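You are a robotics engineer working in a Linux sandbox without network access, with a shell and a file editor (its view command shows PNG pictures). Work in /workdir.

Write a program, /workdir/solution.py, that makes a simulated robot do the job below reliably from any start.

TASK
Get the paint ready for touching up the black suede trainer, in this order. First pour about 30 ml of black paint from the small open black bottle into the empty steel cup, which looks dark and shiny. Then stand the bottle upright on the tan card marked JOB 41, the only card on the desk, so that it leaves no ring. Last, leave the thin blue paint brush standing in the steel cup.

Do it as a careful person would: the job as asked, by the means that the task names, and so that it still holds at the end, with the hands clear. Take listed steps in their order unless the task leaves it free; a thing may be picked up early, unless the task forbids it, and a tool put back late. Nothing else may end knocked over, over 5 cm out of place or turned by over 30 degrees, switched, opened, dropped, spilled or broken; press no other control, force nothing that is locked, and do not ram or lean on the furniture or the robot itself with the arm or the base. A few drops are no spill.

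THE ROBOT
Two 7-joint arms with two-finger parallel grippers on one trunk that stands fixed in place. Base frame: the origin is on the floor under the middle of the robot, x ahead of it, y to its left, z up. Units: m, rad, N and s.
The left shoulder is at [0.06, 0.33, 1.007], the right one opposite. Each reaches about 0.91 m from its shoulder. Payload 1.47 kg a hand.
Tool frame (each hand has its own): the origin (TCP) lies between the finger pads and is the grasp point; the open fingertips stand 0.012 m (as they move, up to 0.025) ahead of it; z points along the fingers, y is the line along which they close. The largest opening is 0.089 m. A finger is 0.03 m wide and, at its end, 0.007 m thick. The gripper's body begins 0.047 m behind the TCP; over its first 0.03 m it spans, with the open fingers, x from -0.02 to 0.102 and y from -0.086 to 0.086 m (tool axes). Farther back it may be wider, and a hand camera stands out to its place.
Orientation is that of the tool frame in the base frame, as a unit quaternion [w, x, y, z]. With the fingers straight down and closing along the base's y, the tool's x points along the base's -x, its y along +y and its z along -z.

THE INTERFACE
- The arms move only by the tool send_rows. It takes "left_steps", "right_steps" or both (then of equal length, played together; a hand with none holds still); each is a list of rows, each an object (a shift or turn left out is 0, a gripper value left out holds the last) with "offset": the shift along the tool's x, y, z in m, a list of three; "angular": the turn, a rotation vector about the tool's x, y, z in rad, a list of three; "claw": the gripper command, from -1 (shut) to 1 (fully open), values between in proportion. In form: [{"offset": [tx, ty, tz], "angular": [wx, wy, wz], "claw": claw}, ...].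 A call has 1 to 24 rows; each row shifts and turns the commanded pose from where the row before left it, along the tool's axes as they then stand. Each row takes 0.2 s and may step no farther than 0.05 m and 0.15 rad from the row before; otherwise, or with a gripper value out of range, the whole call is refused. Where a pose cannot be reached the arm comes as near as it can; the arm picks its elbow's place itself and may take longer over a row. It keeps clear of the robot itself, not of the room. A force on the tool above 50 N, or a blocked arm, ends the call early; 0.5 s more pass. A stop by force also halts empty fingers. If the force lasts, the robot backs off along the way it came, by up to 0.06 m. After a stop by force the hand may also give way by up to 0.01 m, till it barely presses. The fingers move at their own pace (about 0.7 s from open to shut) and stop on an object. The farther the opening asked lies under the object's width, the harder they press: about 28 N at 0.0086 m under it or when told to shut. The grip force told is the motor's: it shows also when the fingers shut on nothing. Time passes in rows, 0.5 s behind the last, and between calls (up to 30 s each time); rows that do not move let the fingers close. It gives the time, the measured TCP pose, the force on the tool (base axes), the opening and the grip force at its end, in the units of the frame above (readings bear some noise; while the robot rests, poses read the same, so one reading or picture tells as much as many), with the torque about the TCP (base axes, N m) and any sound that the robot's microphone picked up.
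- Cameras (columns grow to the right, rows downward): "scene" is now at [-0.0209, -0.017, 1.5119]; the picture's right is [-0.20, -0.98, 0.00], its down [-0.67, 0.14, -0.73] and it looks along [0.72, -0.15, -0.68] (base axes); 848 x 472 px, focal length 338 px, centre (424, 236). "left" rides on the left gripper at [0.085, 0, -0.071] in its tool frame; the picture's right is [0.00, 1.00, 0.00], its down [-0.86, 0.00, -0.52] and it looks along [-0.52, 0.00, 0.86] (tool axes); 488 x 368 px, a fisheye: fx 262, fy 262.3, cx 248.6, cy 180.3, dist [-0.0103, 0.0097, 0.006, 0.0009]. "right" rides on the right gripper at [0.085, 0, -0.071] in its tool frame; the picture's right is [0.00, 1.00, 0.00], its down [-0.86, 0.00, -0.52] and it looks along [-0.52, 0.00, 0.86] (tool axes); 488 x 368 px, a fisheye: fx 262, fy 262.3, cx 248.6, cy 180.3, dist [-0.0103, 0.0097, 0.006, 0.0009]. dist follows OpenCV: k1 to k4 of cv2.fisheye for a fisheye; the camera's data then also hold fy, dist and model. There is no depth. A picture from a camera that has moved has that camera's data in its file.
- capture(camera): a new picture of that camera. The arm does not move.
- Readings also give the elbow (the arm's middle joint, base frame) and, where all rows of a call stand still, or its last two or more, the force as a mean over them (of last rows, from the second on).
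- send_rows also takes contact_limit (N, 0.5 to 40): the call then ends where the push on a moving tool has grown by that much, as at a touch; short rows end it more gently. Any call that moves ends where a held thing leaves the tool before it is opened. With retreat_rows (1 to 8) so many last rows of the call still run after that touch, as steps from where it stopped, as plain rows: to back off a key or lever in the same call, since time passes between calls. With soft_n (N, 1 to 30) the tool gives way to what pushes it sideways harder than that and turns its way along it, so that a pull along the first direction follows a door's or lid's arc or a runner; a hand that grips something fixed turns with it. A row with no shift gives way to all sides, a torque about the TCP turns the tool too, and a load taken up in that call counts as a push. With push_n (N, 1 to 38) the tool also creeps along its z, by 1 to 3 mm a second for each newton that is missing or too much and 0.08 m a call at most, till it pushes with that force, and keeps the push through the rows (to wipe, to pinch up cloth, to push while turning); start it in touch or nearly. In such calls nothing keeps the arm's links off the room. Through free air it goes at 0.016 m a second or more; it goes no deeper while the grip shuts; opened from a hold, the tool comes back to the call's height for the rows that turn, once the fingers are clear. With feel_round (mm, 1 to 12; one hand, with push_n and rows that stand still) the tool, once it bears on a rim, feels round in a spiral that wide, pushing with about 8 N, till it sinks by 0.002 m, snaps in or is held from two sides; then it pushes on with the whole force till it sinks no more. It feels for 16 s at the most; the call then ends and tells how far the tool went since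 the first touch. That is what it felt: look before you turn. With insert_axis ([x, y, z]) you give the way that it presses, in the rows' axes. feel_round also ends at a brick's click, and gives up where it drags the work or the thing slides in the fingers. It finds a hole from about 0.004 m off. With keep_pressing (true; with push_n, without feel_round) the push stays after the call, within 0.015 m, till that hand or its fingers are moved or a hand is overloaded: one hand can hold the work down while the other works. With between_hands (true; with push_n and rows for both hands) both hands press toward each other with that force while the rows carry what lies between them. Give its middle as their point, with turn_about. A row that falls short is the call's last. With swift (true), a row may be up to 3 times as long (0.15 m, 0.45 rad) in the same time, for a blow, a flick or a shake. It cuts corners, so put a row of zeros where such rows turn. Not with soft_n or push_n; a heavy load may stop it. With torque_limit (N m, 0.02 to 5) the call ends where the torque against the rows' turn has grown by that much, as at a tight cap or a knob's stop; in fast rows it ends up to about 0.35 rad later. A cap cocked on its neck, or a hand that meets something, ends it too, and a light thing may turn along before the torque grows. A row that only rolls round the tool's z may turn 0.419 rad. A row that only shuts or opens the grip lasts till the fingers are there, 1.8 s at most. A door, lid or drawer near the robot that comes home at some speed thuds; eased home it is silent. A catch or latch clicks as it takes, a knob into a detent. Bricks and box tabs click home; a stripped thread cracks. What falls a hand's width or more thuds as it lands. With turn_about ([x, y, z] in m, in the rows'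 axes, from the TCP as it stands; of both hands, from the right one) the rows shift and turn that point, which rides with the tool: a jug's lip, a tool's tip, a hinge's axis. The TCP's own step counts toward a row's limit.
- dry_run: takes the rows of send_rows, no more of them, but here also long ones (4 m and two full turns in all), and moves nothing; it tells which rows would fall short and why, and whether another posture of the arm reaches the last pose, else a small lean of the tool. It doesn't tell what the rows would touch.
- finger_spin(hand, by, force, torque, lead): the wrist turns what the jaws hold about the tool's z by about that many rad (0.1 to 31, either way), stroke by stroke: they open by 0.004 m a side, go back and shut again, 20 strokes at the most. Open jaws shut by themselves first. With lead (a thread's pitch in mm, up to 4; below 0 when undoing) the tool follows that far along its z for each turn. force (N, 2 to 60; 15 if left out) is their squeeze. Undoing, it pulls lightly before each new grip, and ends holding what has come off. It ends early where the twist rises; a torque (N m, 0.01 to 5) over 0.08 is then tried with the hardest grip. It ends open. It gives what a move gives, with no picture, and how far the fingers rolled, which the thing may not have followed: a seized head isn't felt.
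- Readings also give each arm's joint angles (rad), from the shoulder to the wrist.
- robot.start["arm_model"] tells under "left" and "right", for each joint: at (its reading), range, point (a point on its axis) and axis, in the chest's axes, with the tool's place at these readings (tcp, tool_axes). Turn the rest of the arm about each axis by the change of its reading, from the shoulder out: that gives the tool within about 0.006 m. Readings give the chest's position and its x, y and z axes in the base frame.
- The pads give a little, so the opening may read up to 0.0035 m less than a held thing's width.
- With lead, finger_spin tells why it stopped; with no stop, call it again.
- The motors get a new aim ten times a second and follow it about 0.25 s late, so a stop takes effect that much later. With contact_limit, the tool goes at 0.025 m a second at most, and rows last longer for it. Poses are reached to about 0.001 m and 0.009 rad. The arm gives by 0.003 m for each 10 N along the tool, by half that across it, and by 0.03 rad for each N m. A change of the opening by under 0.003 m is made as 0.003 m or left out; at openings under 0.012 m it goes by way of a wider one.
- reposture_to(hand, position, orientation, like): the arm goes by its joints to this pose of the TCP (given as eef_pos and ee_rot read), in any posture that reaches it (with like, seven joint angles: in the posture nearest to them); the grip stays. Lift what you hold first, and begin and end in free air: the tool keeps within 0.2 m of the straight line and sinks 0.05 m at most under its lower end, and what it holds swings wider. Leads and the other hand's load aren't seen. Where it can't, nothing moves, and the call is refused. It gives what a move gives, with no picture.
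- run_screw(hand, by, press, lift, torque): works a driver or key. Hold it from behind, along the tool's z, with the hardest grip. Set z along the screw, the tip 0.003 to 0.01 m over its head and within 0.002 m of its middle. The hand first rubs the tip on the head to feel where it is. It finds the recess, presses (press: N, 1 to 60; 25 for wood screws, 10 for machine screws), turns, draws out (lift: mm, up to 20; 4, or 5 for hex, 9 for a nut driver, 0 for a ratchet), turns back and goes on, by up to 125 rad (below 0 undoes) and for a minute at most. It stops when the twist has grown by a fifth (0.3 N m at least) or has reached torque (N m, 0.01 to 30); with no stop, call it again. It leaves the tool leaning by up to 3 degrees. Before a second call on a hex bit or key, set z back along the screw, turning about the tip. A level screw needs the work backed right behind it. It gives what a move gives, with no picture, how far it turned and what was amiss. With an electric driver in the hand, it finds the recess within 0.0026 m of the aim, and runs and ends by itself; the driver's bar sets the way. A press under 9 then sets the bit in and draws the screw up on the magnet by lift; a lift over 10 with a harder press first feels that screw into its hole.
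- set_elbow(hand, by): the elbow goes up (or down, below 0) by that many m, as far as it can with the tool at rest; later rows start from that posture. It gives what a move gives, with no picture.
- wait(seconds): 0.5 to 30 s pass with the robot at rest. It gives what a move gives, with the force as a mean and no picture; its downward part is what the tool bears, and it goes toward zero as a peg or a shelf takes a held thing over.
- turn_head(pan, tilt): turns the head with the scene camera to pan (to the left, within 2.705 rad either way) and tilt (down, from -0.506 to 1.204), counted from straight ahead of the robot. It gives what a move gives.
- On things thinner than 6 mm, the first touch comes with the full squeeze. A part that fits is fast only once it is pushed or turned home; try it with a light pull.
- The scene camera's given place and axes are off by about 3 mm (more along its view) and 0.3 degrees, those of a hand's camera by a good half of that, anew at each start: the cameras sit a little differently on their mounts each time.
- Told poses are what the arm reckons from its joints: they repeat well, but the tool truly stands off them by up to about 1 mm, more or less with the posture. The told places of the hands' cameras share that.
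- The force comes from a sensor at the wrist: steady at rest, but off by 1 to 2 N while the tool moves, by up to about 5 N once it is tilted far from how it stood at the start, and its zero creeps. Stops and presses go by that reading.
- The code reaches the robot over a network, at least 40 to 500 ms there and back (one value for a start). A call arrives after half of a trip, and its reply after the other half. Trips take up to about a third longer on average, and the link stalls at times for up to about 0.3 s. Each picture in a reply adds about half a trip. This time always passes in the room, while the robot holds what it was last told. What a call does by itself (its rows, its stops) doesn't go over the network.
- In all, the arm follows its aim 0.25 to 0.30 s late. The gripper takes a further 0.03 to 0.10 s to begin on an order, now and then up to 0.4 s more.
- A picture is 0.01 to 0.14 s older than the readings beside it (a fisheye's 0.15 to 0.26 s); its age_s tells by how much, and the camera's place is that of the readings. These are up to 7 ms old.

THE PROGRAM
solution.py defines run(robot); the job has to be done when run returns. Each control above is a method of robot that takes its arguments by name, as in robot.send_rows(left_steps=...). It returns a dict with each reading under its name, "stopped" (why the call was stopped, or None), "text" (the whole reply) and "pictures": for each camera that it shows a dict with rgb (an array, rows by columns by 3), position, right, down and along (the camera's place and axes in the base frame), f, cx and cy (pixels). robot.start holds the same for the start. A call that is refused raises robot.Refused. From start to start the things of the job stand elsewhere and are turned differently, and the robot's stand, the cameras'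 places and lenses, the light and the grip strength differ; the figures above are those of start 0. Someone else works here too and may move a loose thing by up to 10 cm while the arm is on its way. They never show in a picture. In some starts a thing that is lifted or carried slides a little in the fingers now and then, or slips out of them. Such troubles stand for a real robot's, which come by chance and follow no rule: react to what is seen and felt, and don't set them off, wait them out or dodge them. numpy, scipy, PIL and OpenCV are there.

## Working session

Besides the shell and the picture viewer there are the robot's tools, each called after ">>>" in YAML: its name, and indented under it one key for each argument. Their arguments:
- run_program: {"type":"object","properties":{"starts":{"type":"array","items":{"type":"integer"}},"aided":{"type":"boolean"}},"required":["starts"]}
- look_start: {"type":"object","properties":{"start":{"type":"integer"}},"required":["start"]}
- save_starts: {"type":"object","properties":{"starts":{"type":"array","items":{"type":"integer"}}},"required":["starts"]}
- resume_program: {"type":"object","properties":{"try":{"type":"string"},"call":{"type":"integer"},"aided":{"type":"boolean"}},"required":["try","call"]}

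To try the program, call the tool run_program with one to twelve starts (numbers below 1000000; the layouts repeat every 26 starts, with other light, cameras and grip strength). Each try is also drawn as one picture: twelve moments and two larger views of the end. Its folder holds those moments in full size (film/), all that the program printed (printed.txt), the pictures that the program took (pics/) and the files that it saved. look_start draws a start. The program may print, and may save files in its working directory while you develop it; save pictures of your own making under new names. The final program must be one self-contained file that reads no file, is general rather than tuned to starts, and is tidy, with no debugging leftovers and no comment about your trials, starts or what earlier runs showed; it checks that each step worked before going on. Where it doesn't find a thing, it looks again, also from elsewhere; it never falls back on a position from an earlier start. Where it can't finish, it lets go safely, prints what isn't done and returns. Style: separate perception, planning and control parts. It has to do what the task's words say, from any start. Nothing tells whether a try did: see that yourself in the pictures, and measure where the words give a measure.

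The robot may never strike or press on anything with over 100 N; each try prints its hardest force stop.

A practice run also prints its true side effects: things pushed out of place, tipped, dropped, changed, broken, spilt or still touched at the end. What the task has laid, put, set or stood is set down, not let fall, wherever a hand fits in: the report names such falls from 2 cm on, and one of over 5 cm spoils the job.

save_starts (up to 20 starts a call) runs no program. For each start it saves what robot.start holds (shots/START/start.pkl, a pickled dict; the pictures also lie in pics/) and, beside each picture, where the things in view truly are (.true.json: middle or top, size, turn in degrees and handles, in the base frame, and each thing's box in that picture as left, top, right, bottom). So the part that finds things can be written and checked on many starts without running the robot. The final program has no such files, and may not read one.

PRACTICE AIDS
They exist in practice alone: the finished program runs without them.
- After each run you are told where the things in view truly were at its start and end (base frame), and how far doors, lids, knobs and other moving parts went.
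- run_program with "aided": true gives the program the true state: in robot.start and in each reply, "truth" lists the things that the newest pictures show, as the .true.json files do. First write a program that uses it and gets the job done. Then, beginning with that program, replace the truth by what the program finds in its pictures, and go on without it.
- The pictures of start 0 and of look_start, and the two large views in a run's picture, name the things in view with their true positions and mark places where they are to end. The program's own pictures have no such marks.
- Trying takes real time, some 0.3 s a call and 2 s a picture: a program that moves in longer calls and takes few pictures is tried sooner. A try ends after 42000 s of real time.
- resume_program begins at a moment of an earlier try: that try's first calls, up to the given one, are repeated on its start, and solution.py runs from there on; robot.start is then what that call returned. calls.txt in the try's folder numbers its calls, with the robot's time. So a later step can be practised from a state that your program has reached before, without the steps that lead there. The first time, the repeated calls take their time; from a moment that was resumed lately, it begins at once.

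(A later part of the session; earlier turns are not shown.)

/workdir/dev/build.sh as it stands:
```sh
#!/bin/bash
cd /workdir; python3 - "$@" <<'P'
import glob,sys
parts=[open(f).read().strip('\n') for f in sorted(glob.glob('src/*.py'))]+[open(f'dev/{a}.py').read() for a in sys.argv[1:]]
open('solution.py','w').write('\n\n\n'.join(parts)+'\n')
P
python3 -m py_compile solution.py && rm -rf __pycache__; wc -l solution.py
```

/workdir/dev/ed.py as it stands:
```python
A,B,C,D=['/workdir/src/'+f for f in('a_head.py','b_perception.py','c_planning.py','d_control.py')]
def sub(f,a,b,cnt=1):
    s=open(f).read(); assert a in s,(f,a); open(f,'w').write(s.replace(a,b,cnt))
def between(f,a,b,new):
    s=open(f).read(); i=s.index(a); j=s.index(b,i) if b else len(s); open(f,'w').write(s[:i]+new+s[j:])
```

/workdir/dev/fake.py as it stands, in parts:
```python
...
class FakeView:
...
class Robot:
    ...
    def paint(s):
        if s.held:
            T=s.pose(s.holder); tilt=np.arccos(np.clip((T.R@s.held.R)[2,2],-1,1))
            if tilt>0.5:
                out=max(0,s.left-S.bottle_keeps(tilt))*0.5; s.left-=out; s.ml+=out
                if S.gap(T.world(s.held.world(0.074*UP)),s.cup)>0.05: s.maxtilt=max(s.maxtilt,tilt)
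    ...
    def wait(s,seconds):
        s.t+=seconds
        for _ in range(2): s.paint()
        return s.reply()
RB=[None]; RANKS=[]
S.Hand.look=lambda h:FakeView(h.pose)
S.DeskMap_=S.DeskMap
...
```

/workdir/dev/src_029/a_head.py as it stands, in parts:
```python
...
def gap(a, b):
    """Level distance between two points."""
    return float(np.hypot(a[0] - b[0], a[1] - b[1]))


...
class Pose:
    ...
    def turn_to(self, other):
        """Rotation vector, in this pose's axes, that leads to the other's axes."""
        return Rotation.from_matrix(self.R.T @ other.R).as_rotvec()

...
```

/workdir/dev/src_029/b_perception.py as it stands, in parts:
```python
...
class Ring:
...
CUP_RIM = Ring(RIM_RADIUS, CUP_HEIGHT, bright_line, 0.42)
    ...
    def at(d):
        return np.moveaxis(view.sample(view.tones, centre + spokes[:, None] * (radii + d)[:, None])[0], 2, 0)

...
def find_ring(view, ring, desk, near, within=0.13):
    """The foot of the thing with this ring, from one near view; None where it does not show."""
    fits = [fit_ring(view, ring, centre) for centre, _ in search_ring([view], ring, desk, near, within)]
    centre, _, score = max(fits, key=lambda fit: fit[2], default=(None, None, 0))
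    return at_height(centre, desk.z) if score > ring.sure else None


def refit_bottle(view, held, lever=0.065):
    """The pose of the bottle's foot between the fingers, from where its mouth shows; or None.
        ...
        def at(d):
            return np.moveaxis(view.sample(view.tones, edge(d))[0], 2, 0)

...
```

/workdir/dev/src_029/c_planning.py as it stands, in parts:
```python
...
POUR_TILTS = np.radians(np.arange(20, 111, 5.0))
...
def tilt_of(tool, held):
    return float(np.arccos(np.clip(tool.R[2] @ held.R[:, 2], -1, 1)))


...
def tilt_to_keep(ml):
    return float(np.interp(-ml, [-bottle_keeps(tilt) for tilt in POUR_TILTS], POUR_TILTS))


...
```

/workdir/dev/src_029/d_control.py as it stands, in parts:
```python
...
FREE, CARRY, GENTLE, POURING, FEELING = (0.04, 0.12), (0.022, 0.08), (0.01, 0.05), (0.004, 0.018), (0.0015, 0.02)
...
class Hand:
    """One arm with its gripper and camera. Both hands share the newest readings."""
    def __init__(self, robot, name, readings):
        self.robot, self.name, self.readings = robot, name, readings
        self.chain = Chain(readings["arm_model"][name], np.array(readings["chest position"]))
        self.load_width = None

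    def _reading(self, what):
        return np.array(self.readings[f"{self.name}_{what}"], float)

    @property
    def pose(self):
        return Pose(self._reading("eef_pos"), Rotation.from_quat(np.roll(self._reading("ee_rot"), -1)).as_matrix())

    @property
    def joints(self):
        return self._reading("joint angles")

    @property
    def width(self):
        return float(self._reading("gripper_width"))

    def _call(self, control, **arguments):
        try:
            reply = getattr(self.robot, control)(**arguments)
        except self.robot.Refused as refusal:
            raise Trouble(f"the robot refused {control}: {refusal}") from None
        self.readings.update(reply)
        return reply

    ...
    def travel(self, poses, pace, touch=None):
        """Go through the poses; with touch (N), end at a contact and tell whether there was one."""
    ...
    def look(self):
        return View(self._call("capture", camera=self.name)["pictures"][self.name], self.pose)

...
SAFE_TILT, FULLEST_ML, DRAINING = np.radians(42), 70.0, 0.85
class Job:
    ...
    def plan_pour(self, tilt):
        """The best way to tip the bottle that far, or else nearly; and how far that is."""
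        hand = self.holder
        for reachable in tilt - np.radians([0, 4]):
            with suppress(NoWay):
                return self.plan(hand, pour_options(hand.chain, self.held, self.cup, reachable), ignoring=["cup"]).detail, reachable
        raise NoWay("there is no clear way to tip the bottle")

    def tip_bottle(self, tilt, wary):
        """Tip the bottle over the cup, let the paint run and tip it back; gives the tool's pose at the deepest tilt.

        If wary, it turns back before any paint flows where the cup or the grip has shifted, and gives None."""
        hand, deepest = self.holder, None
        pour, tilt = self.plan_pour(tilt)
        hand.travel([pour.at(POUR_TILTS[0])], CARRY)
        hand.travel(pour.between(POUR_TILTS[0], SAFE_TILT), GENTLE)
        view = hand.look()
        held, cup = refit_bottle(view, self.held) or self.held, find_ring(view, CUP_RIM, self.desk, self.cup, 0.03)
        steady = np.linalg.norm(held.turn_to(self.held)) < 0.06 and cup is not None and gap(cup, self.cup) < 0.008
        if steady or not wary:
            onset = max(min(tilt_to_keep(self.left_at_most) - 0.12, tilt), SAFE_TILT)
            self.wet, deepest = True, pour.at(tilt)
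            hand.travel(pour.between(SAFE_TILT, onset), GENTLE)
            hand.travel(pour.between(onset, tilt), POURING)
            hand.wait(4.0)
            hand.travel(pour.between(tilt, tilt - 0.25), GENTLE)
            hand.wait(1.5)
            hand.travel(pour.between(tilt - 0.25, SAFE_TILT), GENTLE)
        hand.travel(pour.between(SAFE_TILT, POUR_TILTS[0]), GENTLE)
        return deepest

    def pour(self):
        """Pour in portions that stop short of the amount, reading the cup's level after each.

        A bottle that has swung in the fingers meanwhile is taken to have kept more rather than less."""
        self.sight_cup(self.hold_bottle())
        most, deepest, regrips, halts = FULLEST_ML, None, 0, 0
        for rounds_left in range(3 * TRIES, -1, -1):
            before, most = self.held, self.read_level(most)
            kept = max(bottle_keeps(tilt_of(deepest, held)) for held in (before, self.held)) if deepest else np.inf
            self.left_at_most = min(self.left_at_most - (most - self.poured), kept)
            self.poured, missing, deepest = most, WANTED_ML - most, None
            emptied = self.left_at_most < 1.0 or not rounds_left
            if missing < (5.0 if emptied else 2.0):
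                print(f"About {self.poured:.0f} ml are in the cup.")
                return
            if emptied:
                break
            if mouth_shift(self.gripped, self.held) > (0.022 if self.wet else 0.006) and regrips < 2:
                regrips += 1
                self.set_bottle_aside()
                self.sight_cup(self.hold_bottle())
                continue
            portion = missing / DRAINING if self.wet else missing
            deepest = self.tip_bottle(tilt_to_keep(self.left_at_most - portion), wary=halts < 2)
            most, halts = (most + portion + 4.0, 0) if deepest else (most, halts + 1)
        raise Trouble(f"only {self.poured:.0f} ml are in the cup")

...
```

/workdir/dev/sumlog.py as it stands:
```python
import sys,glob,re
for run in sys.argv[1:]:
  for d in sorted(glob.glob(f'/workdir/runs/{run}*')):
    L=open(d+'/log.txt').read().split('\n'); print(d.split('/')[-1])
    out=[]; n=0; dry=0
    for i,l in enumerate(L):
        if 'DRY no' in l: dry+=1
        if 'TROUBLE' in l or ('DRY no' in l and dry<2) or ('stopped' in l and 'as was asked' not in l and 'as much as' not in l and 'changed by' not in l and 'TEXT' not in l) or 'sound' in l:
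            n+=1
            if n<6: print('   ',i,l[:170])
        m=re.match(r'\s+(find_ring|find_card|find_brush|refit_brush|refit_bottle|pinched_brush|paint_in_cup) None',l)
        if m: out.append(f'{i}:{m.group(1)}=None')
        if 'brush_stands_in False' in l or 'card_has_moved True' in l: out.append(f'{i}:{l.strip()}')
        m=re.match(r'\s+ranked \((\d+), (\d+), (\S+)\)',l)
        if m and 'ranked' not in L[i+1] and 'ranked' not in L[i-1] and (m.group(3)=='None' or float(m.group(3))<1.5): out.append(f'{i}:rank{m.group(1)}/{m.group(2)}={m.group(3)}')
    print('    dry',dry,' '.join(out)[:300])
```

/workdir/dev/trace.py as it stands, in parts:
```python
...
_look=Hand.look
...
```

>>> run_program:
  starts: [209,231,210,221,225,220,232,212,228,233,217,222]
  aided: true

```text
start 209: the program ran to its end; ended at 419 s after 208 calls; force stops 0; side effects: none; picture: runs/029_start209/film.png
truly, at the start (base frame, m): black paint bottle middle [0.8, 0.37, 0.737], turned -45.0 degrees; steel cup middle [0.388, -0.273, 0.746], turned 48.0 degrees; job board middle [0.689, -0.104, 0.701], turned 117.0 degrees; paint brush middle [0.689, 0.183, 0.712], turned 86.0 degrees; suede trainer middle [0.562, 0.04, 0.756], turned 80.0 degrees
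truly, at the end (base frame, m): black paint bottle middle [0.693, -0.102, 0.739], turned -176.0 degrees; steel cup middle [0.388, -0.273, 0.746], turned 48.0 degrees; job board middle [0.689, -0.104, 0.701], turned 117.0 degrees; paint brush middle [0.375, -0.288, 0.792], turned 39.0 degrees
truly, parts that move: padlock key turns from 0 (shut) to 90 (open) degrees: -0 at the start, -0 to -0 on the way, -0 at the end; brass key turns from -100 (shut) to 100 (open) degrees: -0 at the start, -0 to -0 on the way, -0 at the end; drawer key turns from -100 (shut) to 100 (open) degrees: 0 at the start, 0 to 0 on the way, 0 at the end; ticket button slides from 0 (shut) to 2 (open) mm: -0 at the start, -0 to -0 on the way, -0 at the end; lock button slides from 0 (shut) to 1 (open) mm: -0 at the start, -0 to -0 on the way, -0 at the end; unlock button slides from 0 (shut) to 1 (open) mm: -0 at the start, -0 to -0 on the way, -0 at the end; find button slides from 0 (shut) to 1 (open) mm: -0 at the start, -0 to -0 on the way, -0 at the end; key ring turns from -20 (shut) to 150 (open) degrees: -1.2 at the start, -1.2 to -1.2 on the way, -1.2 at the end
gauge 0.0 t 187
dip 76.6 True
gauge 17.6 t 228
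dip 84.2 True
gauge 26.6 t 268
dip 86.5 True
gauge 30.4 t 309
About 30 ml are in the cup.
Done.

start 231: the program ran to its end; ended at 462 s after 203 calls; force stops 0; side effects: none; picture: runs/029_start231/film.png
truly, at the start (base frame, m): black paint bottle middle [0.878, 0.38, 0.737], turned -56.0 degrees; steel cup middle [0.274, -0.153, 0.746], turned -38.0 degrees; job board middle [0.711, -0.202, 0.701], turned -179.0 degrees; paint brush middle [0.689, 0.183, 0.712], turned 86.0 degrees
truly, at the end (base frame, m): black paint bottle middle [0.71, -0.199, 0.739], turned -91.0 degrees; steel cup middle [0.274, -0.153, 0.746], turned -38.0 degrees; job board middle [0.711, -0.202, 0.701], turned -179.0 degrees; paint brush middle [0.266, -0.168, 0.788], turned 60.0 degrees
truly, parts that move: padlock key turns from 0 (shut) to 90 (open) degrees: -0 at the start, -0 to -0 on the way, -0 at the end; brass key turns from -100 (shut) to 100 (open) degrees: -0 at the start, -0 to -0 on the way, -0 at the end; drawer key turns from -100 (shut) to 100 (open) degrees: 0 at the start, 0 to 0 on the way, 0 at the end; ticket button slides from 0 (shut) to 2 (open) mm: -0 at the start, -0 to -0 on the way, -0 at the end; lock button slides from 0 (shut) to 1 (open) mm: -0 at the start, -0 to -0 on the way, -0 at the end; unlock button slides from 0 (shut) to 1 (open) mm: -0 at the start, -0 to -0 on the way, -0 at the end; find button slides from 0 (shut) to 1 (open) mm: -0 at the start, -0 to -0 on the way, -0 at the end; key ring turns from -20 (shut) to 150 (open) degrees: -1.2 at the start, -1.2 to -1.2 on the way, -1.2 at the end
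gauge 0.0 t 201
dip 76.6 True
gauge 17.6 t 250
dip 84.3 True
gauge 27.0 t 298
dip 86.1 True
gauge 28.1 t 344
About 28 ml are in the cup.
Done.

start 210: the program ran to its end; ended at 531 s after 261 calls; force stops 0; side effects: none; picture: runs/029_start210/film.png
truly, at the start (base frame, m): black paint bottle middle [0.8, 0.441, 0.737], turned -45.0 degrees; steel cup middle [0.506, -0.225, 0.746], turned -148.0 degrees; job board middle [0.773, -0.237, 0.701], turned -150.0 degrees; paint brush middle [0.689, 0.254, 0.712], turned 86.0 degrees; suede trainer middle [0.562, 0.11, 0.756], turned 80.0 degrees
truly, at the end (base frame, m): black paint bottle middle [0.773, -0.232, 0.739], turned -131.0 degrees; steel cup middle [0.506, -0.225, 0.746], turned -148.0 degrees; job board middle [0.773, -0.237, 0.701], turned -150.0 degrees; paint brush middle [0.526, -0.227, 0.794], turned 171.0 degrees
truly, parts that move: ticket button slides from 0 (shut) to 2 (open) mm: -0 at the start, -0 to -0 on the way, -0 at the end; padlock key turns from 0 (shut) to 90 (open) degrees: -0 at the start, -0 to -0 on the way, -0 at the end; brass key turns from -100 (shut) to 100 (open) degrees: -0 at the start, -0 to -0 on the way, -0 at the end; drawer key turns from -100 (shut) to 100 (open) degrees: 0 at the start, 0 to 0 on the way, 0 at the end; lock button slides from 0 (shut) to 1 (open) mm: -0 at the start, -0 to -0 on the way, -0 at the end; unlock button slides from 0 (shut) to 1 (open) mm: -0 at the start, -0 to -0 on the way, -0 at the end; find button slides from 0 (shut) to 1 (open) mm: -0 at the start, -0 to -0 on the way, -0 at the end; key ring turns from -20 (shut) to 150 (open) degrees: -1.2 at the start, -1.2 to -1.2 on the way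, -1.2 at the end
Trouble: the right hand lost what it held.
gauge 0.0 t 298
dip 76.6 True
gauge 21.0 t 342
dip 82.1 True
gauge 27.0 t 385
dip 83.1 True
gauge 29.6 t 428
About 30 ml are in the cup.
Done.

start 221: the program ran to its end; ended at 453 s after 202 calls; force stops 0; side effects: none; picture: runs/029_start221/film.png
truly, at the start (base frame, m): black paint bottle middle [0.871, 0.441, 0.737], turned -45.0 degrees; steel cup middle [0.455, -0.21, 0.746], turned -31.0 degrees; job board middle [0.851, -0.249, 0.701], turned 170.0 degrees; paint brush middle [0.76, 0.254, 0.712], turned 86.0 degrees; suede trainer middle [0.632, 0.11, 0.756], turned 80.0 degrees
truly, at the end (base frame, m): black paint bottle middle [0.851, -0.246, 0.739], turned -93.0 degrees; steel cup middle [0.455, -0.21, 0.746], turned -31.0 degrees; job board middle [0.851, -0.249, 0.701], turned 170.0 degrees; paint brush middle [0.473, -0.208, 0.788], turned 176.0 degrees
truly, parts that move: padlock key turns from 0 (shut) to 90 (open) degrees: -0 at the start, -0 to -0 on the way, -0 at the end; ticket button slides from 0 (shut) to 2 (open) mm: -0 at the start, -0 to -0 on the way, -0 at the end; brass key turns from -100 (shut) to 100 (open) degrees: -0 at the start, -0 to -0 on the way, -0 at the end; drawer key turns from -100 (shut) to 100 (open) degrees: 0 at the start, 0 to 0 on the way, 0 at the end; lock button slides from 0 (shut) to 1 (open) mm: -0 at the start, -0 to -0 on the way, -0 at the end; unlock button slides from 0 (shut) to 1 (open) mm: -0 at the start, -0 to -0 on the way, -0 at the end; find button slides from 0 (shut) to 1 (open) mm: -0 at the start, -0 to -0 on the way, -0 at the end; key ring turns from -20 (shut) to 150 (open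) degrees: -1.2 at the start, -1.2 to -1.2 on the way, -1.2 at the end
gauge 0.0 t 201
dip 76.6 True
gauge 13.5 t 248
dip 87.0 True
gauge 25.5 t 294
dip 89.9 True
gauge 30.0 t 339
About 30 ml are in the cup.
Done.

start 225: the program ran to its end; ended at 481 s after 238 calls; force stops 0; side effects: none; picture: runs/029_start225/film.png
truly, at the start (base frame, m): black paint bottle middle [0.863, 0.315, 0.737], turned -12.0 degrees; steel cup middle [0.568, -0.254, 0.746], turned 134.0 degrees; job board middle [0.784, -0.399, 0.701], turned -106.0 degrees; paint brush middle [0.689, 0.112, 0.712], turned 86.0 degrees; suede trainer middle [0.562, -0.031, 0.756], turned 80.0 degrees
truly, at the end (base frame, m): black paint bottle middle [0.78, -0.4, 0.739], turned -158.0 degrees; steel cup middle [0.568, -0.254, 0.746], turned 134.0 degrees; job board middle [0.784, -0.399, 0.701], turned -106.0 degrees; paint brush middle [0.586, -0.255, 0.788], turned 178.0 degrees
truly, parts that move: padlock key turns from 0 (shut) to 90 (open) degrees: -0 at the start, -0 to -0 on the way, -0 at the end; brass key turns from -100 (shut) to 100 (open) degrees: -0 at the start, -0 to -0 on the way, -0 at the end; drawer key turns from -100 (shut) to 100 (open) degrees: 0 at the start, 0 to 0 on the way, 0 at the end; ticket button slides from 0 (shut) to 2 (open) mm: -0 at the start, -0 to -0 on the way, -0 at the end; key ring turns from -20 (shut) to 150 (open) degrees: -1.2 at the start, -1.2 to -1.2 on the way, -1.2 at the end; padlock key ring turns from -120 (shut) to 120 (open) degrees: -3.8 at the start, -3.8 to -3.7 on the way, -3.7 at the end; lock button slides from 0 (shut) to 1 (open) mm: -0 at the start, -0 to -0 on the way, -0 at the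 end; unlock button slides from 0 (shut) to 1 (open) mm: -0 at the start, -0 to -0 on the way, -0 at the end
gauge 0.0 t 189
gauge 0.0 t 252
dip 76.6 True
gauge 21.7 t 295
dip 81.6 True
gauge 27.4 t 338
dip 83.2 True
gauge 28.1 t 380
About 28 ml are in the cup.
Done.

start 220: the program ran to its end; ended at 398 s after 207 calls; force stops 0; side effects: none; picture: runs/029_start220/film.png
truly, at the start (base frame, m): black paint bottle middle [0.561, 0.397, 0.737], turned 87.0 degrees; steel cup middle [0.625, -0.433, 0.746], turned 175.0 degrees; job board middle [0.822, -0.192, 0.701], turned 10.0 degrees; paint brush middle [0.558, 0.117, 0.712], turned 131.0 degrees; phone middle [0.554, 0.135, 0.704], turned 1.0 degrees; suede trainer middle [0.569, -0.075, 0.756], turned 125.0 degrees; black paint cap middle [0.49, 0.215, 0.709], turned 15.0 degrees; padlock key middle [0.582, 0.199, 0.713], turned to -0.0 degrees (shut 0.0, open 90.0); motorbike key middle [0.51, 0.243, 0.705], turned 170.0 degrees; empty sachet middle [0.615, 0.136, 0.701], its own corners [[0.6, 0.113, 0.7], [0.63, 0.114, 0.7], [0.629, 0.159, 0.7], [0.599, 0.158, 0.7]], 100% lying open; brass key middle [0.565, 0.259, 0.706], turned to -0.0 degrees (shut -100.0, open 100.0); padlock middle [0.632, 0.197, 0.711], turned -3.0 degrees; key remote middle [0.526, 0.288, 0.707], turned 46.0 degrees
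truly, at the end (base frame, m): black paint bottle middle [0.823, -0.185, 0.739], turned 45.0 degrees; steel cup middle [0.625, -0.433, 0.746], turned 175.0 degrees; job board middle [0.822, -0.192, 0.701], turned 10.0 degrees; paint brush middle [0.639, -0.445, 0.788], turned 134.0 degrees; sauce cap middle [0.697, 0.386, 0.902], turned -78.0 degrees; sauce bottle middle [0.697, 0.386, 0.804], turned -78.0 degrees; flask cap middle [0.802, 0.381, 0.881], turned -78.0 degrees; stud box lid middle [0.595, 0.31, 0.728], turned 1.0 degrees; find button middle [0.524, 0.284, 0.714], slid to -0.0 (shut 0.0, open 0.001)
truly, parts that move: padlock key turns from 0 (shut) to 90 (open) degrees: -0 at the start, -0 to -0 on the way, -0 at the end; brass key turns from -100 (shut) to 100 (open) degrees: -0 at the start, -0 to -0 on the way, -0 at the end; drawer key turns from -100 (shut) to 100 (open) degrees: 0 at the start, 0 to 0 on the way, 0 at the end; padlock shackle turns from 0 (shut) to -180 (open) degrees: -183.6 at the start, -183.6 to -183.6 on the way, -183.6 at the end; ticket button slides from 0 (shut) to 2 (open) mm: -0 at the start, -0 to -0 on the way, -0 at the end; unlock button slides from 0 (shut) to 1 (open) mm: -0 at the start, -0 to -0 on the way, -0 at the end; find button slides from 0 (shut) to 1 (open) mm: -0 at the start, -0 to -0 on the way, -0 at the end; key ring turns from -20 (shut) to 150 (open) degrees: -1.2 at the start, -1.2 to -1.2 on the way, -1.2 at the end
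gauge 0.0 t 173
dip 76.6 True
gauge 21.0 t 214
dip 82.1 True
gauge 25.9 t 255
dip 84.8 True
gauge 30.4 t 296
About 30 ml are in the cup.
Done.

start 232: the program ran to its end; ended at 359 s after 185 calls; force stops 0; side effects: none; picture: runs/029_start232/film.png
truly, at the start (base frame, m): black paint bottle middle [0.552, 0.344, 0.737], turned -39.0 degrees; steel cup middle [0.504, -0.484, 0.746], turned 69.0 degrees; job board middle [0.839, -0.181, 0.701], turned -157.0 degrees; paint brush middle [0.558, 0.067, 0.712], turned 131.0 degrees; phone middle [0.554, 0.085, 0.704], turned 1.0 degrees; black paint cap middle [0.49, 0.165, 0.709], turned 15.0 degrees; padlock key middle [0.582, 0.149, 0.713], turned to -0.0 degrees (shut 0.0, open 90.0); suede trainer middle [0.569, -0.125, 0.756], turned 125.0 degrees; motorbike key middle [0.51, 0.193, 0.705], turned 170.0 degrees; empty sachet middle [0.615, 0.086, 0.701], its own corners [[0.6, 0.063, 0.7], [0.63, 0.064, 0.7], [0.629, 0.109, 0.7], [0.599, 0.108, 0.7]], 100% lying open; padlock middle [0.632, 0.147, 0.711], turned -3.0 degrees; find button middle [0.524, 0.234, 0.714], slid to -0.0 (shut 0.0, open 0.001); ticket button middle [0.754, -0.002, 0.801], slid to -0.0 (shut 0.0, open 0.002); brass key middle [0.565, 0.209, 0.706], turned to -0.0 degrees (shut -100.0, open 100.0); unlock button middle [0.532, 0.242, 0.714], slid to -0.0 (shut 0.0, open 0.001); key remote middle [0.526, 0.238, 0.707], turned 46.0 degrees
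truly, at the end (base frame, m): black paint bottle middle [0.841, -0.176, 0.739], turned -85.0 degrees; steel cup middle [0.504, -0.484, 0.746], turned 69.0 degrees; job board middle [0.839, -0.181, 0.701], turned -157.0 degrees; paint brush middle [0.515, -0.498, 0.789], turned 123.0 degrees; sauce cap middle [0.697, 0.336, 0.902], turned -78.0 degrees; sauce bottle middle [0.697, 0.336, 0.804], turned -78.0 degrees
truly, parts that move: padlock key turns from 0 (shut) to 90 (open) degrees: -0 at the start, -0 to -0 on the way, -0 at the end; find button slides from 0 (shut) to 1 (open) mm: -0 at the start, -0 to -0 on the way, -0 at the end; ticket button slides from 0 (shut) to 2 (open) mm: -0 at the start, -0 to -0 on the way, -0 at the end; brass key turns from -100 (shut) to 100 (open) degrees: -0 at the start, -0 to -0 on the way, -0 at the end; unlock button slides from 0 (shut) to 1 (open) mm: -0 at the start, -0 to -0 on the way, -0 at the end; lock button slides from 0 (shut) to 1 (open) mm: -0 at the start, -0 to -0 on the way, -0 at the end; drawer key turns from -100 (shut) to 100 (open) degrees: 0 at the start, 0 to 0 on the way, 0 at the end; padlock shackle turns from 0 (shut) to -180 (open) degrees: -183.6 at the start, -183.6 to -183.6 on the way, -183.6 at the end
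gauge 0.0 t 175
dip 76.6 True
gauge 18.7 t 216
dip 83.6 True
gauge 28.5 t 257
About 29 ml are in the cup.
Done.

start 212: the program ran to its end; ended at 530 s after 228 calls; force stops 0; side effects: none; picture: runs/029_start212/film.png
truly, at the start (base frame, m): black paint bottle middle [0.6, 0.344, 0.737], turned -69.0 degrees; steel cup middle [0.557, -0.474, 0.746], turned 33.0 degrees; job board middle [0.889, -0.256, 0.701], turned 135.0 degrees; paint brush middle [0.558, 0.067, 0.712], turned 131.0 degrees; phone middle [0.554, 0.085, 0.704], turned 1.0 degrees; suede trainer middle [0.569, -0.125, 0.756], turned 125.0 degrees; black paint cap middle [0.49, 0.165, 0.709], turned 15.0 degrees; padlock key middle [0.582, 0.149, 0.713], turned to -0.0 degrees (shut 0.0, open 90.0); ticket button middle [0.754, -0.002, 0.801], slid to -0.0 (shut 0.0, open 0.002); empty sachet middle [0.615, 0.086, 0.701], its own corners [[0.6, 0.063, 0.7], [0.63, 0.064, 0.7], [0.629, 0.109, 0.7], [0.599, 0.108, 0.7]], 100% lying open; motorbike key middle [0.51, 0.193, 0.705], turned 170.0 degrees; padlock middle [0.632, 0.147, 0.711], turned -3.0 degrees; brass key middle [0.565, 0.209, 0.706], turned to -0.0 degrees (shut -100.0, open 100.0); sauce cap middle [0.697, 0.336, 0.902], turned -78.0 degrees; ticket printer middle [0.726, 0.028, 0.751], turned 0.0 degrees; key remote middle [0.526, 0.238, 0.707], turned 46.0 degrees
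truly, at the end (base frame, m): black paint bottle middle [0.887, -0.254, 0.739], turned -124.0 degrees; steel cup middle [0.557, -0.474, 0.746], turned 33.0 degrees; job board middle [0.889, -0.256, 0.701], turned 135.0 degrees; paint brush middle [0.565, -0.49, 0.789], turned 120.0 degrees; sauce cap middle [0.697, 0.336, 0.902], turned -78.0 degrees; sauce bottle middle [0.697, 0.336, 0.804], turned -78.0 degrees
truly, parts that move: padlock key turns from 0 (shut) to 90 (open) degrees: -0 at the start, -0 to -0 on the way, -0 at the end; ticket button slides from 0 (shut) to 2 (open) mm: -0 at the start, -0 to -0 on the way, -0 at the end; brass key turns from -100 (shut) to 100 (open) degrees: -0 at the start, -0 to -0 on the way, -0 at the end; drawer key turns from -100 (shut) to 100 (open) degrees: 0 at the start, 0 to 0 on the way, 0 at the end; padlock shackle turns from 0 (shut) to -180 (open) degrees: -183.6 at the start, -183.7 to -183.6 on the way, -183.7 at the end; lock button slides from 0 (shut) to 1 (open) mm: -0 at the start, -0 to -0 on the way, -0 at the end; unlock button slides from 0 (shut) to 1 (open) mm: -0 at the start, -0 to -0 on the way, -0 at the end; find button slides from 0 (shut) to 1 (open) mm: -0 at the start, -0 to -0 on the way, -0 at the end
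gauge 0.0 t 212
dip 76.6 True
gauge 15.7 t 260
dip 85.5 True
gauge 25.5 t 308
dip 88.7 True
gauge 27.0 t 356
dip 90.9 True
gauge 28.9 t 404
About 29 ml are in the cup.
Done.

start 228: the program ran to its end; ended at 386 s after 200 calls; force stops 0; side effects: none; picture: runs/029_start228/film.png
truly, at the start (base frame, m): black paint bottle middle [0.513, 0.316, 0.737], turned 88.0 degrees; steel cup middle [0.527, -0.364, 0.746], turned 140.0 degrees; job board middle [0.883, -0.111, 0.701], turned 98.0 degrees; paint brush middle [0.558, 0.067, 0.712], turned 131.0 degrees; suede trainer middle [0.569, -0.125, 0.756], turned 125.0 degrees; black paint cap middle [0.49, 0.165, 0.709], turned 15.0 degrees; sauce cap middle [0.697, 0.336, 0.902], turned -78.0 degrees; motorbike key middle [0.51, 0.193, 0.705], turned 170.0 degrees
truly, at the end (base frame, m): black paint bottle middle [0.878, -0.111, 0.739], turned 103.0 degrees; steel cup middle [0.527, -0.364, 0.746], turned 140.0 degrees; job board middle [0.883, -0.111, 0.701], turned 97.0 degrees; paint brush middle [0.544, -0.37, 0.789], turned 157.0 degrees; sauce cap middle [0.697, 0.336, 0.902], turned -78.0 degrees; sauce bottle middle [0.697, 0.336, 0.804], turned -78.0 degrees
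truly, parts that move: brass key turns from -100 (shut) to 100 (open) degrees: -0 at the start, -0 to -0 on the way, -0 at the end; drawer key turns from -100 (shut) to 100 (open) degrees: 0 at the start, 0 to 0 on the way, 0 at the end; padlock key turns from 0 (shut) to 90 (open) degrees: -0 at the start, -0 to -0 on the way, -0 at the end; padlock shackle turns from 0 (shut) to -180 (open) degrees: -183.6 at the start, -183.7 to -183.6 on the way, -183.7 at the end; ticket button slides from 0 (shut) to 2 (open) mm: -0 at the start, -0 to -0 on the way, -0 at the end; lock button slides from 0 (shut) to 1 (open) mm: -0 at the start, -0 to -0 on the way, -0 at the end; unlock button slides from 0 (shut) to 1 (open) mm: -0 at the start, -0 to -0 on the way, -0 at the end; find button slides from 0 (shut) to 1 (open) mm: -0 at the start, -0 to -0 on the way, -0 at the end
gauge 0.0 t 171
dip 76.6 True
gauge 15.4 t 212
dip 85.2 True
gauge 26.2 t 252
dip 87.8 True
gauge 28.5 t 293
About 29 ml are in the cup.
Done.

start 233: the program ran to its end; ended at 432 s after 204 calls; force stops 0; side effects: none; picture: runs/029_start233/film.png
truly, at the start (base frame, m): black paint bottle middle [0.557, 0.34, 0.737], turned 12.0 degrees; steel cup middle [0.691, -0.417, 0.746], turned -137.0 degrees; job board middle [0.894, -0.162, 0.701], turned 39.0 degrees; paint brush middle [0.558, 0.067, 0.712], turned 131.0 degrees; black paint cap middle [0.49, 0.165, 0.709], turned 15.0 degrees; phone middle [0.554, 0.085, 0.704], turned 1.0 degrees; suede trainer middle [0.569, -0.125, 0.756], turned 125.0 degrees; motorbike key middle [0.51, 0.193, 0.705], turned 170.0 degrees; padlock key middle [0.582, 0.149, 0.713], turned to -0.0 degrees (shut 0.0, open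 90.0)
truly, at the end (base frame, m): black paint bottle middle [0.889, -0.148, 0.739], turned -111.0 degrees; steel cup middle [0.691, -0.417, 0.746], turned -137.0 degrees; job board middle [0.894, -0.162, 0.701], turned 39.0 degrees; paint brush middle [0.7, -0.433, 0.789], turned 128.0 degrees; sauce cap middle [0.697, 0.336, 0.902], turned -78.0 degrees; sauce bottle middle [0.697, 0.336, 0.804], turned -78.0 degrees
truly, parts that move: padlock key turns from 0 (shut) to 90 (open) degrees: -0 at the start, -0 to -0 on the way, -0 at the end; brass key turns from -100 (shut) to 100 (open) degrees: -0 at the start, -0 to -0 on the way, -0 at the end; drawer key turns from -100 (shut) to 100 (open) degrees: 0 at the start, 0 to 0 on the way, 0 at the end; padlock shackle turns from 0 (shut) to -180 (open) degrees: -183.6 at the start, -183.6 to -183.6 on the way, -183.6 at the end; ticket button slides from 0 (shut) to 2 (open) mm: -0 at the start, -0 to -0 on the way, -0 at the end; lock button slides from 0 (shut) to 1 (open) mm: -0 at the start, -0 to -0 on the way, -0 at the end; unlock button slides from 0 (shut) to 1 (open) mm: -0 at the start, -0 to -0 on the way, -0 at the end; find button slides from 0 (shut) to 1 (open) mm: -0 at the start, -0 to -0 on the way, -0 at the end
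gauge 0.0 t 191
dip 76.6 True
gauge 22.8 t 236
dip 80.9 True
gauge 27.4 t 279
dip 82.6 True
gauge 30.4 t 321
About 30 ml are in the cup.
Done.

start 217: the program ran to its end; ended at 358 s after 183 calls; force stops 0; side effects: none; picture: runs/029_start217/film.png
truly, at the start (base frame, m): black paint bottle middle [0.547, 0.395, 0.737], turned 173.0 degrees; steel cup middle [0.729, -0.302, 0.746], turned 79.0 degrees; job board middle [0.774, -0.16, 0.701], turned 86.0 degrees; paint brush middle [0.558, 0.117, 0.712], turned 131.0 degrees; black paint cap middle [0.49, 0.215, 0.709], turned 15.0 degrees; suede trainer middle [0.569, -0.075, 0.756], turned 125.0 degrees; phone middle [0.554, 0.135, 0.704], turned 1.0 degrees; sauce cap middle [0.697, 0.386, 0.902], turned -78.0 degrees; motorbike key middle [0.51, 0.243, 0.705], turned 170.0 degrees; padlock key middle [0.582, 0.199, 0.713], turned to -0.0 degrees (shut 0.0, open 90.0); key remote middle [0.526, 0.288, 0.707], turned 46.0 degrees; brass key middle [0.565, 0.259, 0.706], turned to -0.0 degrees (shut -100.0, open 100.0); stud box lid middle [0.595, 0.31, 0.728], turned 1.0 degrees; padlock middle [0.632, 0.197, 0.711], turned -3.0 degrees; key bunch middle [0.569, 0.275, 0.703], turned 0.0 degrees; empty sachet middle [0.615, 0.136, 0.701], its own corners [[0.6, 0.113, 0.7], [0.63, 0.114, 0.7], [0.629, 0.159, 0.7], [0.599, 0.158, 0.7]], 100% lying open
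truly, at the end (base frame, m): black paint bottle middle [0.778, -0.16, 0.739], turned 133.0 degrees; steel cup middle [0.729, -0.302, 0.746], turned 79.0 degrees; job board middle [0.774, -0.16, 0.701], turned 86.0 degrees; paint brush middle [0.745, -0.311, 0.788], turned 152.0 degrees; sauce cap middle [0.697, 0.386, 0.902], turned -78.0 degrees; sauce bottle middle [0.697, 0.386, 0.804], turned -78.0 degrees; flask cap middle [0.802, 0.381, 0.881], turned -78.0 degrees; stud box lid middle [0.595, 0.31, 0.728], turned 1.0 degrees
truly, parts that move: padlock key turns from 0 (shut) to 90 (open) degrees: -0 at the start, -0 to -0 on the way, -0 at the end; brass key turns from -100 (shut) to 100 (open) degrees: -0 at the start, -0 to -0 on the way, -0 at the end; drawer key turns from -100 (shut) to 100 (open) degrees: 0 at the start, 0 to 0 on the way, 0 at the end; padlock shackle turns from 0 (shut) to -180 (open) degrees: -183.6 at the start, -183.6 to -183.6 on the way, -183.6 at the end; ticket button slides from 0 (shut) to 2 (open) mm: -0 at the start, -0 to -0 on the way, -0 at the end; lock button slides from 0 (shut) to 1 (open) mm: -0 at the start, -0 to -0 on the way, -0 at the end; unlock button slides from 0 (shut) to 1 (open) mm: -0 at the start, -0 to -0 on the way, -0 at the end; find button slides from 0 (shut) to 1 (open) mm: -0 at the start, -0 to -0 on the way, -0 at the end
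gauge 0.0 t 177
dip 76.6 True
gauge 23.6 t 219
dip 80.5 True
gauge 28.5 t 260
About 29 ml are in the cup.
Done.

start 222: the program ran to its end; ended at 575 s after 306 calls; force stops 0; side effects: none; picture: runs/029_start222/film.png
truly, at the start (base frame, m): black paint bottle middle [0.594, 0.396, 0.737], turned 142.0 degrees; steel cup middle [0.541, -0.33, 0.746], turned 156.0 degrees; job board middle [0.891, -0.199, 0.701], turned 142.0 degrees; paint brush middle [0.558, 0.117, 0.712], turned 131.0 degrees; suede trainer middle [0.569, -0.075, 0.756], turned 125.0 degrees; black paint cap middle [0.49, 0.215, 0.709], turned 15.0 degrees; phone middle [0.554, 0.135, 0.704], turned 1.0 degrees
truly, at the end (base frame, m): black paint bottle middle [0.891, -0.201, 0.739], turned 114.0 degrees; steel cup middle [0.541, -0.33, 0.746], turned 156.0 degrees; job board middle [0.891, -0.199, 0.701], turned 142.0 degrees; paint brush middle [0.561, -0.333, 0.794], turned 174.0 degrees; sauce cap middle [0.697, 0.386, 0.902], turned -78.0 degrees; sauce bottle middle [0.697, 0.386, 0.804], turned -78.0 degrees; flask cap middle [0.802, 0.381, 0.881], turned -78.0 degrees; stud box lid middle [0.595, 0.31, 0.728], turned 1.0 degrees
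truly, parts that move: brass key turns from -100 (shut) to 100 (open) degrees: -0 at the start, -0 to -0 on the way, -0 at the end; drawer key turns from -100 (shut) to 100 (open) degrees: 0 at the start, 0 to 0 on the way, 0 at the end; padlock key turns from 0 (shut) to 90 (open) degrees: -0 at the start, -0 to -0 on the way, -0 at the end; padlock shackle turns from 0 (shut) to -180 (open) degrees: -183.6 at the start, -183.7 to -183.6 on the way, -183.7 at the end; ticket button slides from 0 (shut) to 2 (open) mm: -0 at the start, -0 to -0 on the way, -0 at the end; unlock button slides from 0 (shut) to 1 (open) mm: -0 at the start, -0 to -0 on the way, -0 at the end; find button slides from 0 (shut) to 1 (open) mm: -0 at the start, -0 to -0 on the way, -0 at the end; lock button slides from 0 (shut) to 1 (open) mm: -0 at the start, -0 to -0 on the way, -0 at the end
Trouble: the left hand lost what it held.
gauge 0.0 t 278
gauge 0.0 t 334
dip 76.6 True
gauge 18.0 t 376
dip 84.0 False
gauge 18.0 t 397
dip 84.0 True
gauge 25.1 t 439
dip 87.4 True
gauge 35.4 t 480
About 35 ml are in the cup.
Done.
```

```bash
cd /workdir; python3 dev/sumlog.py 029 | cut -c1-200 | tail -40; awk '/DIP 84.0/{f=1} f' runs/029_start222/log.txt | grep -v ranked | sed 's/ q\[.*\]//; s/steel cup.*//' | cut -c1-150 | head -75
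```

```text
029_start209
    231   DRY no left hand would fall short: row 6, 7, 8 (row 6: the arm would meet the other arm; short by 0.036 m and 0.0 rad; another posture of the arm reaches the last pose)
    dry 3 127:rank43/169=0.42 152:rank38/169=0.84 176:rank39/169=0.83
029_start210
    110 167.6 r send_rows p[ 0.3169 -0.0546  0.8741] w0.0000 F[0.2, 0.4, -1.1] q[-1.2   1.27  1.56  2.56 -0.61  0.83 -1.19] stopped in row 17 (right hand): the held thing left th
    131 TROUBLE the right hand lost what it held ['pick_bottle', 'grip_bottle', 'travel', 'wait', '_check_load']
    dry 0 
029_start212
    dry 0 261:find_brush=None
029_start217
    dry 0 
029_start220
    dry 0 234:rank114/63=1.49
029_start221
    dry 0 236:rank93/63=1.11
029_start222
    56 95.7 l send_rows p[0.5973 0.3961 0.8017] w0.0000 F[-0.8, 0.4, 1.4] q[-1.51  1.39  1.34  1.98 -0.81  0.82 -1.11] stopped in row 8 (left hand): the held thing left the tool
    77 TROUBLE the left hand lost what it held ['pick_bottle', 'grip_bottle', 'travel', 'wait', '_check_load']
    dry 0 
029_start225
    dry 0 
029_start228
    dry 0 210:rank74/315=0.85
029_start231
    dry 0 43:rank24/44=1.11
029_start232
    dry 0 208:rank104/63=0.72
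029_start233
    dry 0 
DIP 84.0
377.4 r set_elbow p[ 0.4928 -0.2822  0.8582] w0.0462 F[-0.3, -1.4, -1.3] 
379.9 r send_rows p[ 0.516  -0.3155  0.8517] w0.0462 F[-0.3, -0.7, -0.6] 
382.7 r send_rows p[ 0.5069 -0.3103  0.8454] w0.0462 F[0.1, -0.1, -0.6] 
  VIEW 59 right tip_bottle  black paint bottle[0.501, -0.307, 0.845]t38 
   refit_bottle (array([ 16.8,  -0.6, -27.5]), 'tilt', 37.2, array([ 0.5015, -0.3063,  0.8441]))
   find_ring [ 0.5412 -0.3292  0.6988]
385.8 r send_rows p[ 0.5152 -0.3157  0.851 ] w0.0462 F[-0.2, -0.7, -0.6] 
387.0 r set_elbow p[ 0.5152 -0.316   0.851 ] w0.0462 F[-0.4, -0.8, -0.8] 
389.6 r send_rows p[ 0.4923 -0.2817  0.8592] w0.0462 F[-0.4, -1.1, -1.2] 
392.2 r send_rows p[ 0.4927 -0.2827  0.7923] w0.0462 F[-0.4, -1.0, -1.3] 
394.3 r wait p[ 0.4927 -0.2829  0.7925] w0.0462 F[-0.45, -1.03, -1.25] 
  VIEW 60 right view_into_cup  black paint bottle[0.489, -0.28, 0.787]t4 
397.2 r send_rows p[ 0.4929 -0.2819  0.8592] w0.0462 F[-0.2, -0.8, -1.1] 
   refit_bottle (array([ 17.6,  -0.1, -28.2]), 'tilt', 4.1, array([ 0.49  , -0.2798,  0.7881]))
   find_ring [ 0.5413 -0.3301  0.6988]
   paint_in_cup 17.97635389327745
GAUGE 18.0 most 18.0
DIP 84.0
398.9 r set_elbow p[ 0.4926 -0.2818  0.8581] w0.0462 F[-0.3, -1.1, -1.5] 
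401.7 r send_rows p[ 0.5193 -0.3177  0.8552] w0.0462 F[-0.1, -0.4, -1.0] 
404.5 r send_rows p[ 0.5114 -0.3139  0.8474] w0.0462 F[0.1, 0.2, -0.7] 
  VIEW 61 right tip_bottle  black paint bottle[0.505, -0.31, 0.847]t43 
   refit_bottle (array([ 16.5,  -0.4, -27.2]), 'tilt', 42.1, array([ 0.5056, -0.3098,  0.8463]))
   find_ring [ 0.5413 -0.3291  0.6988]
407.9 r send_rows p[ 0.5095 -0.312   0.8179] w0.0462 F[0.4, 0.4, -1.0] 
412.2 r send_rows p[ 0.5096 -0.3116  0.8214] w0.0462 F[0.6, 0.9, -0.5] 
416.8 r wait p[ 0.5092 -0.3114  0.8212] w0.0462 F[0.69, 0.98, -0.4] 
419.2 r send_rows p[ 0.5084 -0.312   0.8173] w0.0462 F[0.5, 0.6, -0.4] 
421.3 r wait p[ 0.5084 -0.312   0.8172] w0.0462 F[0.61, 0.68, -0.36] 
424.6 r send_rows p[ 0.5126 -0.3133  0.8477] w0.0462 F[-0.1, 0.3, -0.6] 
427.4 r send_rows p[ 0.5188 -0.3179  0.8551] w0.0462 F[0.0, -0.5, -0.8] 
428.6 r set_elbow p[ 0.5189 -0.318   0.8551] w0.0462 F[-0.1, -0.3, -0.6] 
431.3 r send_rows p[ 0.4949 -0.2837  0.859 ] w0.0462 F[-0.5, -0.7, -1.0] 
433.9 r send_rows p[ 0.4942 -0.2842  0.7978] w0.0462 F[-0.1, -0.7, -0.8] 
436.0 r wait p[ 0.4943 -0.2842  0.798 ] w0.0462 F[-0.26, -0.9, -0.91] 
  VIEW 62 right view_into_cup  black paint bottle[0.491, -0.281, 0.793]t1 
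438.8 r send_rows p[ 0.4944 -0.2832  0.8587] w0.0462 F[-0.4, -1.0, -1.1] 
   refit_bottle (array([ 17.9,  -0.1, -28.7]), 'tilt', 0.2, array([ 0.4913, -0.2808,  0.7945]))
   find_ring [ 0.5413 -0.33    0.6988]
   paint_in_cup 25.103274144420247
GAUGE 25.1 most 36.1
DIP 87.4
440.5 r set_elbow p[ 0.4947 -0.2833  0.8589] w0.0462 F[-0.2, -1.0, -1.0] 
443.0 r send_rows p[ 0.5189 -0.3177  0.8539] w0.0462 F[-0.1, -0.4, -0.8] 
445.9 r send_rows p[ 0.5122 -0.313   0.8471] w0.0462 F[0.3, 0.2, -0.5] 
  VIEW 63 right tip_bottle  black paint bottle[0.507, -0.309, 0.847]t42 
   refit_bottle (array([ 17.2,  -0.4, -27.3]), 'tilt', 42.0, array([ 0.5068, -0.3092,  0.8463]))
   find_ring [ 0.5413 -0.3293  0.6988]
449.9 r send_rows p[ 0.508  -0.3113  0.8194] w0.0462 F[0.8, 0.9, -0.6] 
453.3 r send_rows p[ 0.5106 -0.3125  0.8219] w0.0462 F[1.0, 1.3, -0.2] 
457.9 r wait p[ 0.5105 -0.3125  0.8219] w0.0462 F[0.74, 1.19, -0.27] 
460.4 r send_rows p[ 0.5083 -0.311   0.8185] w0.0462 F[0.9, 0.9, -0.3] 
462.4 r wait p[ 0.5084 -0.3109  0.8185] w0.0462 F[0.69, 1.02, -0.33] 
465.9 r send_rows p[ 0.5118 -0.3137  0.8466] w0.0462 F[0.3, 0.1, -0.5] 
468.7 r send_rows p[ 0.5192 -0.3175  0.8545] w0.0462 F[-0.3, -0.3, -0.6] 
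469.9 r set_elbow p[ 0.5193 -0.3179  0.8544] w0.0462 F[0.0, -0.1, -0.6] 
472.4 r send_rows p[ 0.4943 -0.2836  0.8592] w0.0462 F[-0.1, -0.7, -1.1] 
475.1 r send_rows p[ 0.4948 -0.2837  0.7974] w0.0462 F[-0.3, -0.8, -1.0] 
477.2 r wait p[ 0.4946 -0.2838  0.7973] w0.0462 F[-0.24, -0.86, -0.93] 
  VIEW 64 right view_into_cup  black paint bottle[0.492, -0.281, 0.793]t5 
480.0 r send_rows p[ 0.495  -0.2835  0.8584] w0.0462 F[-0.2, -0.8, -0.9] 
   refit_bottle (array([ 21.1,  -0.1, -26. ]), 'tilt', 3.6, array([ 0.4929, -0.2817,  0.7939]))
   find_ring [ 0.5409 -0.3299  0.6988]
   paint_in_cup 35.3830019101829
GAUGE 35.4 most 34.9
481.3 r set_elbow p[ 0.495  -0.2834  0.8583] w0.0462 F[-0.1, -0.8, -1.0] 
485.5 r send_rows p[ 0.7723 -0.1722  0.8993] w0.0462 F[-0.5, -0.7, -1.0] 
  VIEW 65 right look_around_load  black paint bottle[0.769, -0.172, 0.894]t1 
   find_card Card(centre=array([ 0.892 , -0.2   ,  0.7008]), heading=np.float64(0.8901179185171081))
  VIEW 66 right check_grip  black paint bottle[0.769, -0.172, 0.894]t1 
   refit_bottle (array([ 19.5,  -0.4, -25.4]), 'tilt', 0.8, array([ 0.7697, -0.1711,  0.8942]))
487.4 r set_elbow p[ 0.7723 -0.1731  0.8993] w0.0462 F[-0.4, -0.6, -0.7] 
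490.0 r send_rows p[ 0.8942 -0.1994  0.9   ] w0.0462 F[-0.5, -0.4, -0.7] 
493.6 r send_rows p[ 0.8952 -0.2007  0.7836] w0.0459 F[-0.5, -0.5, -0.4] 
```

```bash
cd /workdir/dev; cat > e62.py <<'E'
from ed import *
sub(D,'''    def _call(self, control, **arguments):''','''    @property
    def time(self):
        return float(self.readings["time_s"])

    def _call(self, control, **arguments):''')
between(D,"    def tip_bottle(self, tilt, wary):","    def pour(self):",'''    def let_run(self, pour, now, tilt):
        """Tip on to this tilt and let the paint run; a bottle seen to swing forward in the fingers is eased back.

        Gives the tilt at which the tool ends."""
        hand, aim, end = self.holder, tilt, np.inf
        while hand.time < end:
            seen = refit_bottle(hand.look(), self.held) or self.held
            swing = tilt_of(hand.pose, seen) - tilt_of(hand.pose, self.held)
            if tilt - swing < aim - 0.035:
                aim = tilt - swing
            if aim != now:
                hand.travel(pour.between(now, aim), POURING if aim > now else CARRY)
            now, end = aim, min(end, hand.time + 4.0)
        return now

    def tip_bottle(self, tilt, wary):
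        """Tip the bottle over the cup, let the paint run and tip it back; gives the tool's pose as the paint ran.

        If wary, it turns back before any paint flows where the cup or the grip has shifted, and gives None."""
        hand, deepest = self.holder, None
        pour, tilt = self.plan_pour(tilt)
        hand.travel([pour.at(POUR_TILTS[0])], CARRY)
        hand.travel(pour.between(POUR_TILTS[0], SAFE_TILT), GENTLE)
        view = hand.look()
        held, cup = refit_bottle(view, self.held) or self.held, find_ring(view, CUP_RIM, self.desk, self.cup, 0.03)
        steady = np.linalg.norm(held.turn_to(self.held)) < 0.06 and cup is not None and gap(cup, self.cup) < 0.008
        if steady or not wary:
            self.wet, onset = True, max(min(tilt_to_keep(self.left_at_most), tilt) - 0.12, SAFE_TILT)
            hand.travel(pour.between(SAFE_TILT, onset), GENTLE)
            hand.travel(pour.between(onset, tilt - 0.1), POURING)
            tilt = self.let_run(pour, tilt - 0.1, tilt)
            deepest = hand.pose
            hand.travel(pour.between(tilt, tilt - 0.25), GENTLE)
            hand.wait(1.5)
            hand.travel(pour.between(tilt - 0.25, SAFE_TILT), GENTLE)
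        hand.travel(pour.between(SAFE_TILT, POUR_TILTS[0]), GENTLE)
        return deepest

''')
E
python3 e62.py; grep -n "def look\|Hand.look=" fake.py
python3 - <<'E'
s=open('/workdir/dev/fake.py').read()
s=s.replace("S.Hand.look=lambda h:FakeView(h.pose)","def _look(h):\n    RB[0].t+=0.8; RB[0].paint(); h.readings['time_s']=RB[0].t; return FakeView(h.pose)\nS.Hand.look=_look")
open('/workdir/dev/fake.py','w').write(s)
E
timeout 250 python3 fake.py 14 0; cat slips.py | head -30; cd ..; dev/build.sh trace
```

```text
121:S.Hand.look=lambda h:FakeView(h.pose)
14 Done.     ml 31 t 344 cpu 14 el14 l: q2  0.60 q6  0.44 lim 0.23 sw  0.69..1.82 r: q2  0.63 q6  0.52 lim 0.25 sw  0.60..1.75 worst pick_brush 2.6
 0 Done.     ml 31 t 344 cpu 14 el14 l: q2  0.60 q6  0.42 lim 0.23 sw  0.69..1.78 r: q2  0.49 q6  0.29 lim 0.32 sw  0.25..1.75 worst pick_brush 2.0
import re,glob,sys,numpy as np
for r in sys.argv[1:]:
  for d in sorted(glob.glob(f'/workdir/runs/{r}*')):
    last=None; who=''; out=[]; t=0; tl=0; dips=0
    for l in open(d+'/log.txt'):
        m=re.match(r'([\d.]+) [lr] ',l)
        if m: t=float(m[1])
        m=re.match(r'\s+VIEW \d+ (\w+) (\w+)',l)
        if m: who=m[2]; hand=m[1][0]
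        m=re.match(r'\s+refit_bottle \(array\(\[(.*?)\]\)',l)
        if m:
            v=np.array([float(x) for x in m[1].split(',')])
            if last is not None and who!='grip_bottle' and np.linalg.norm(v-last)>4: out.append(f"{hand}{tl:.0f}-{t:.0f}s {lw[:4]}>{who[:4]} ({last[0]:.0f},{last[2]:.0f})->({v[0]:.0f},{v[2]:.0f})")
            last=v; tl=t; lw=who
    if out: print(d.split('/')[-1],*out,sep='\n    ')
1805 solution.py
```

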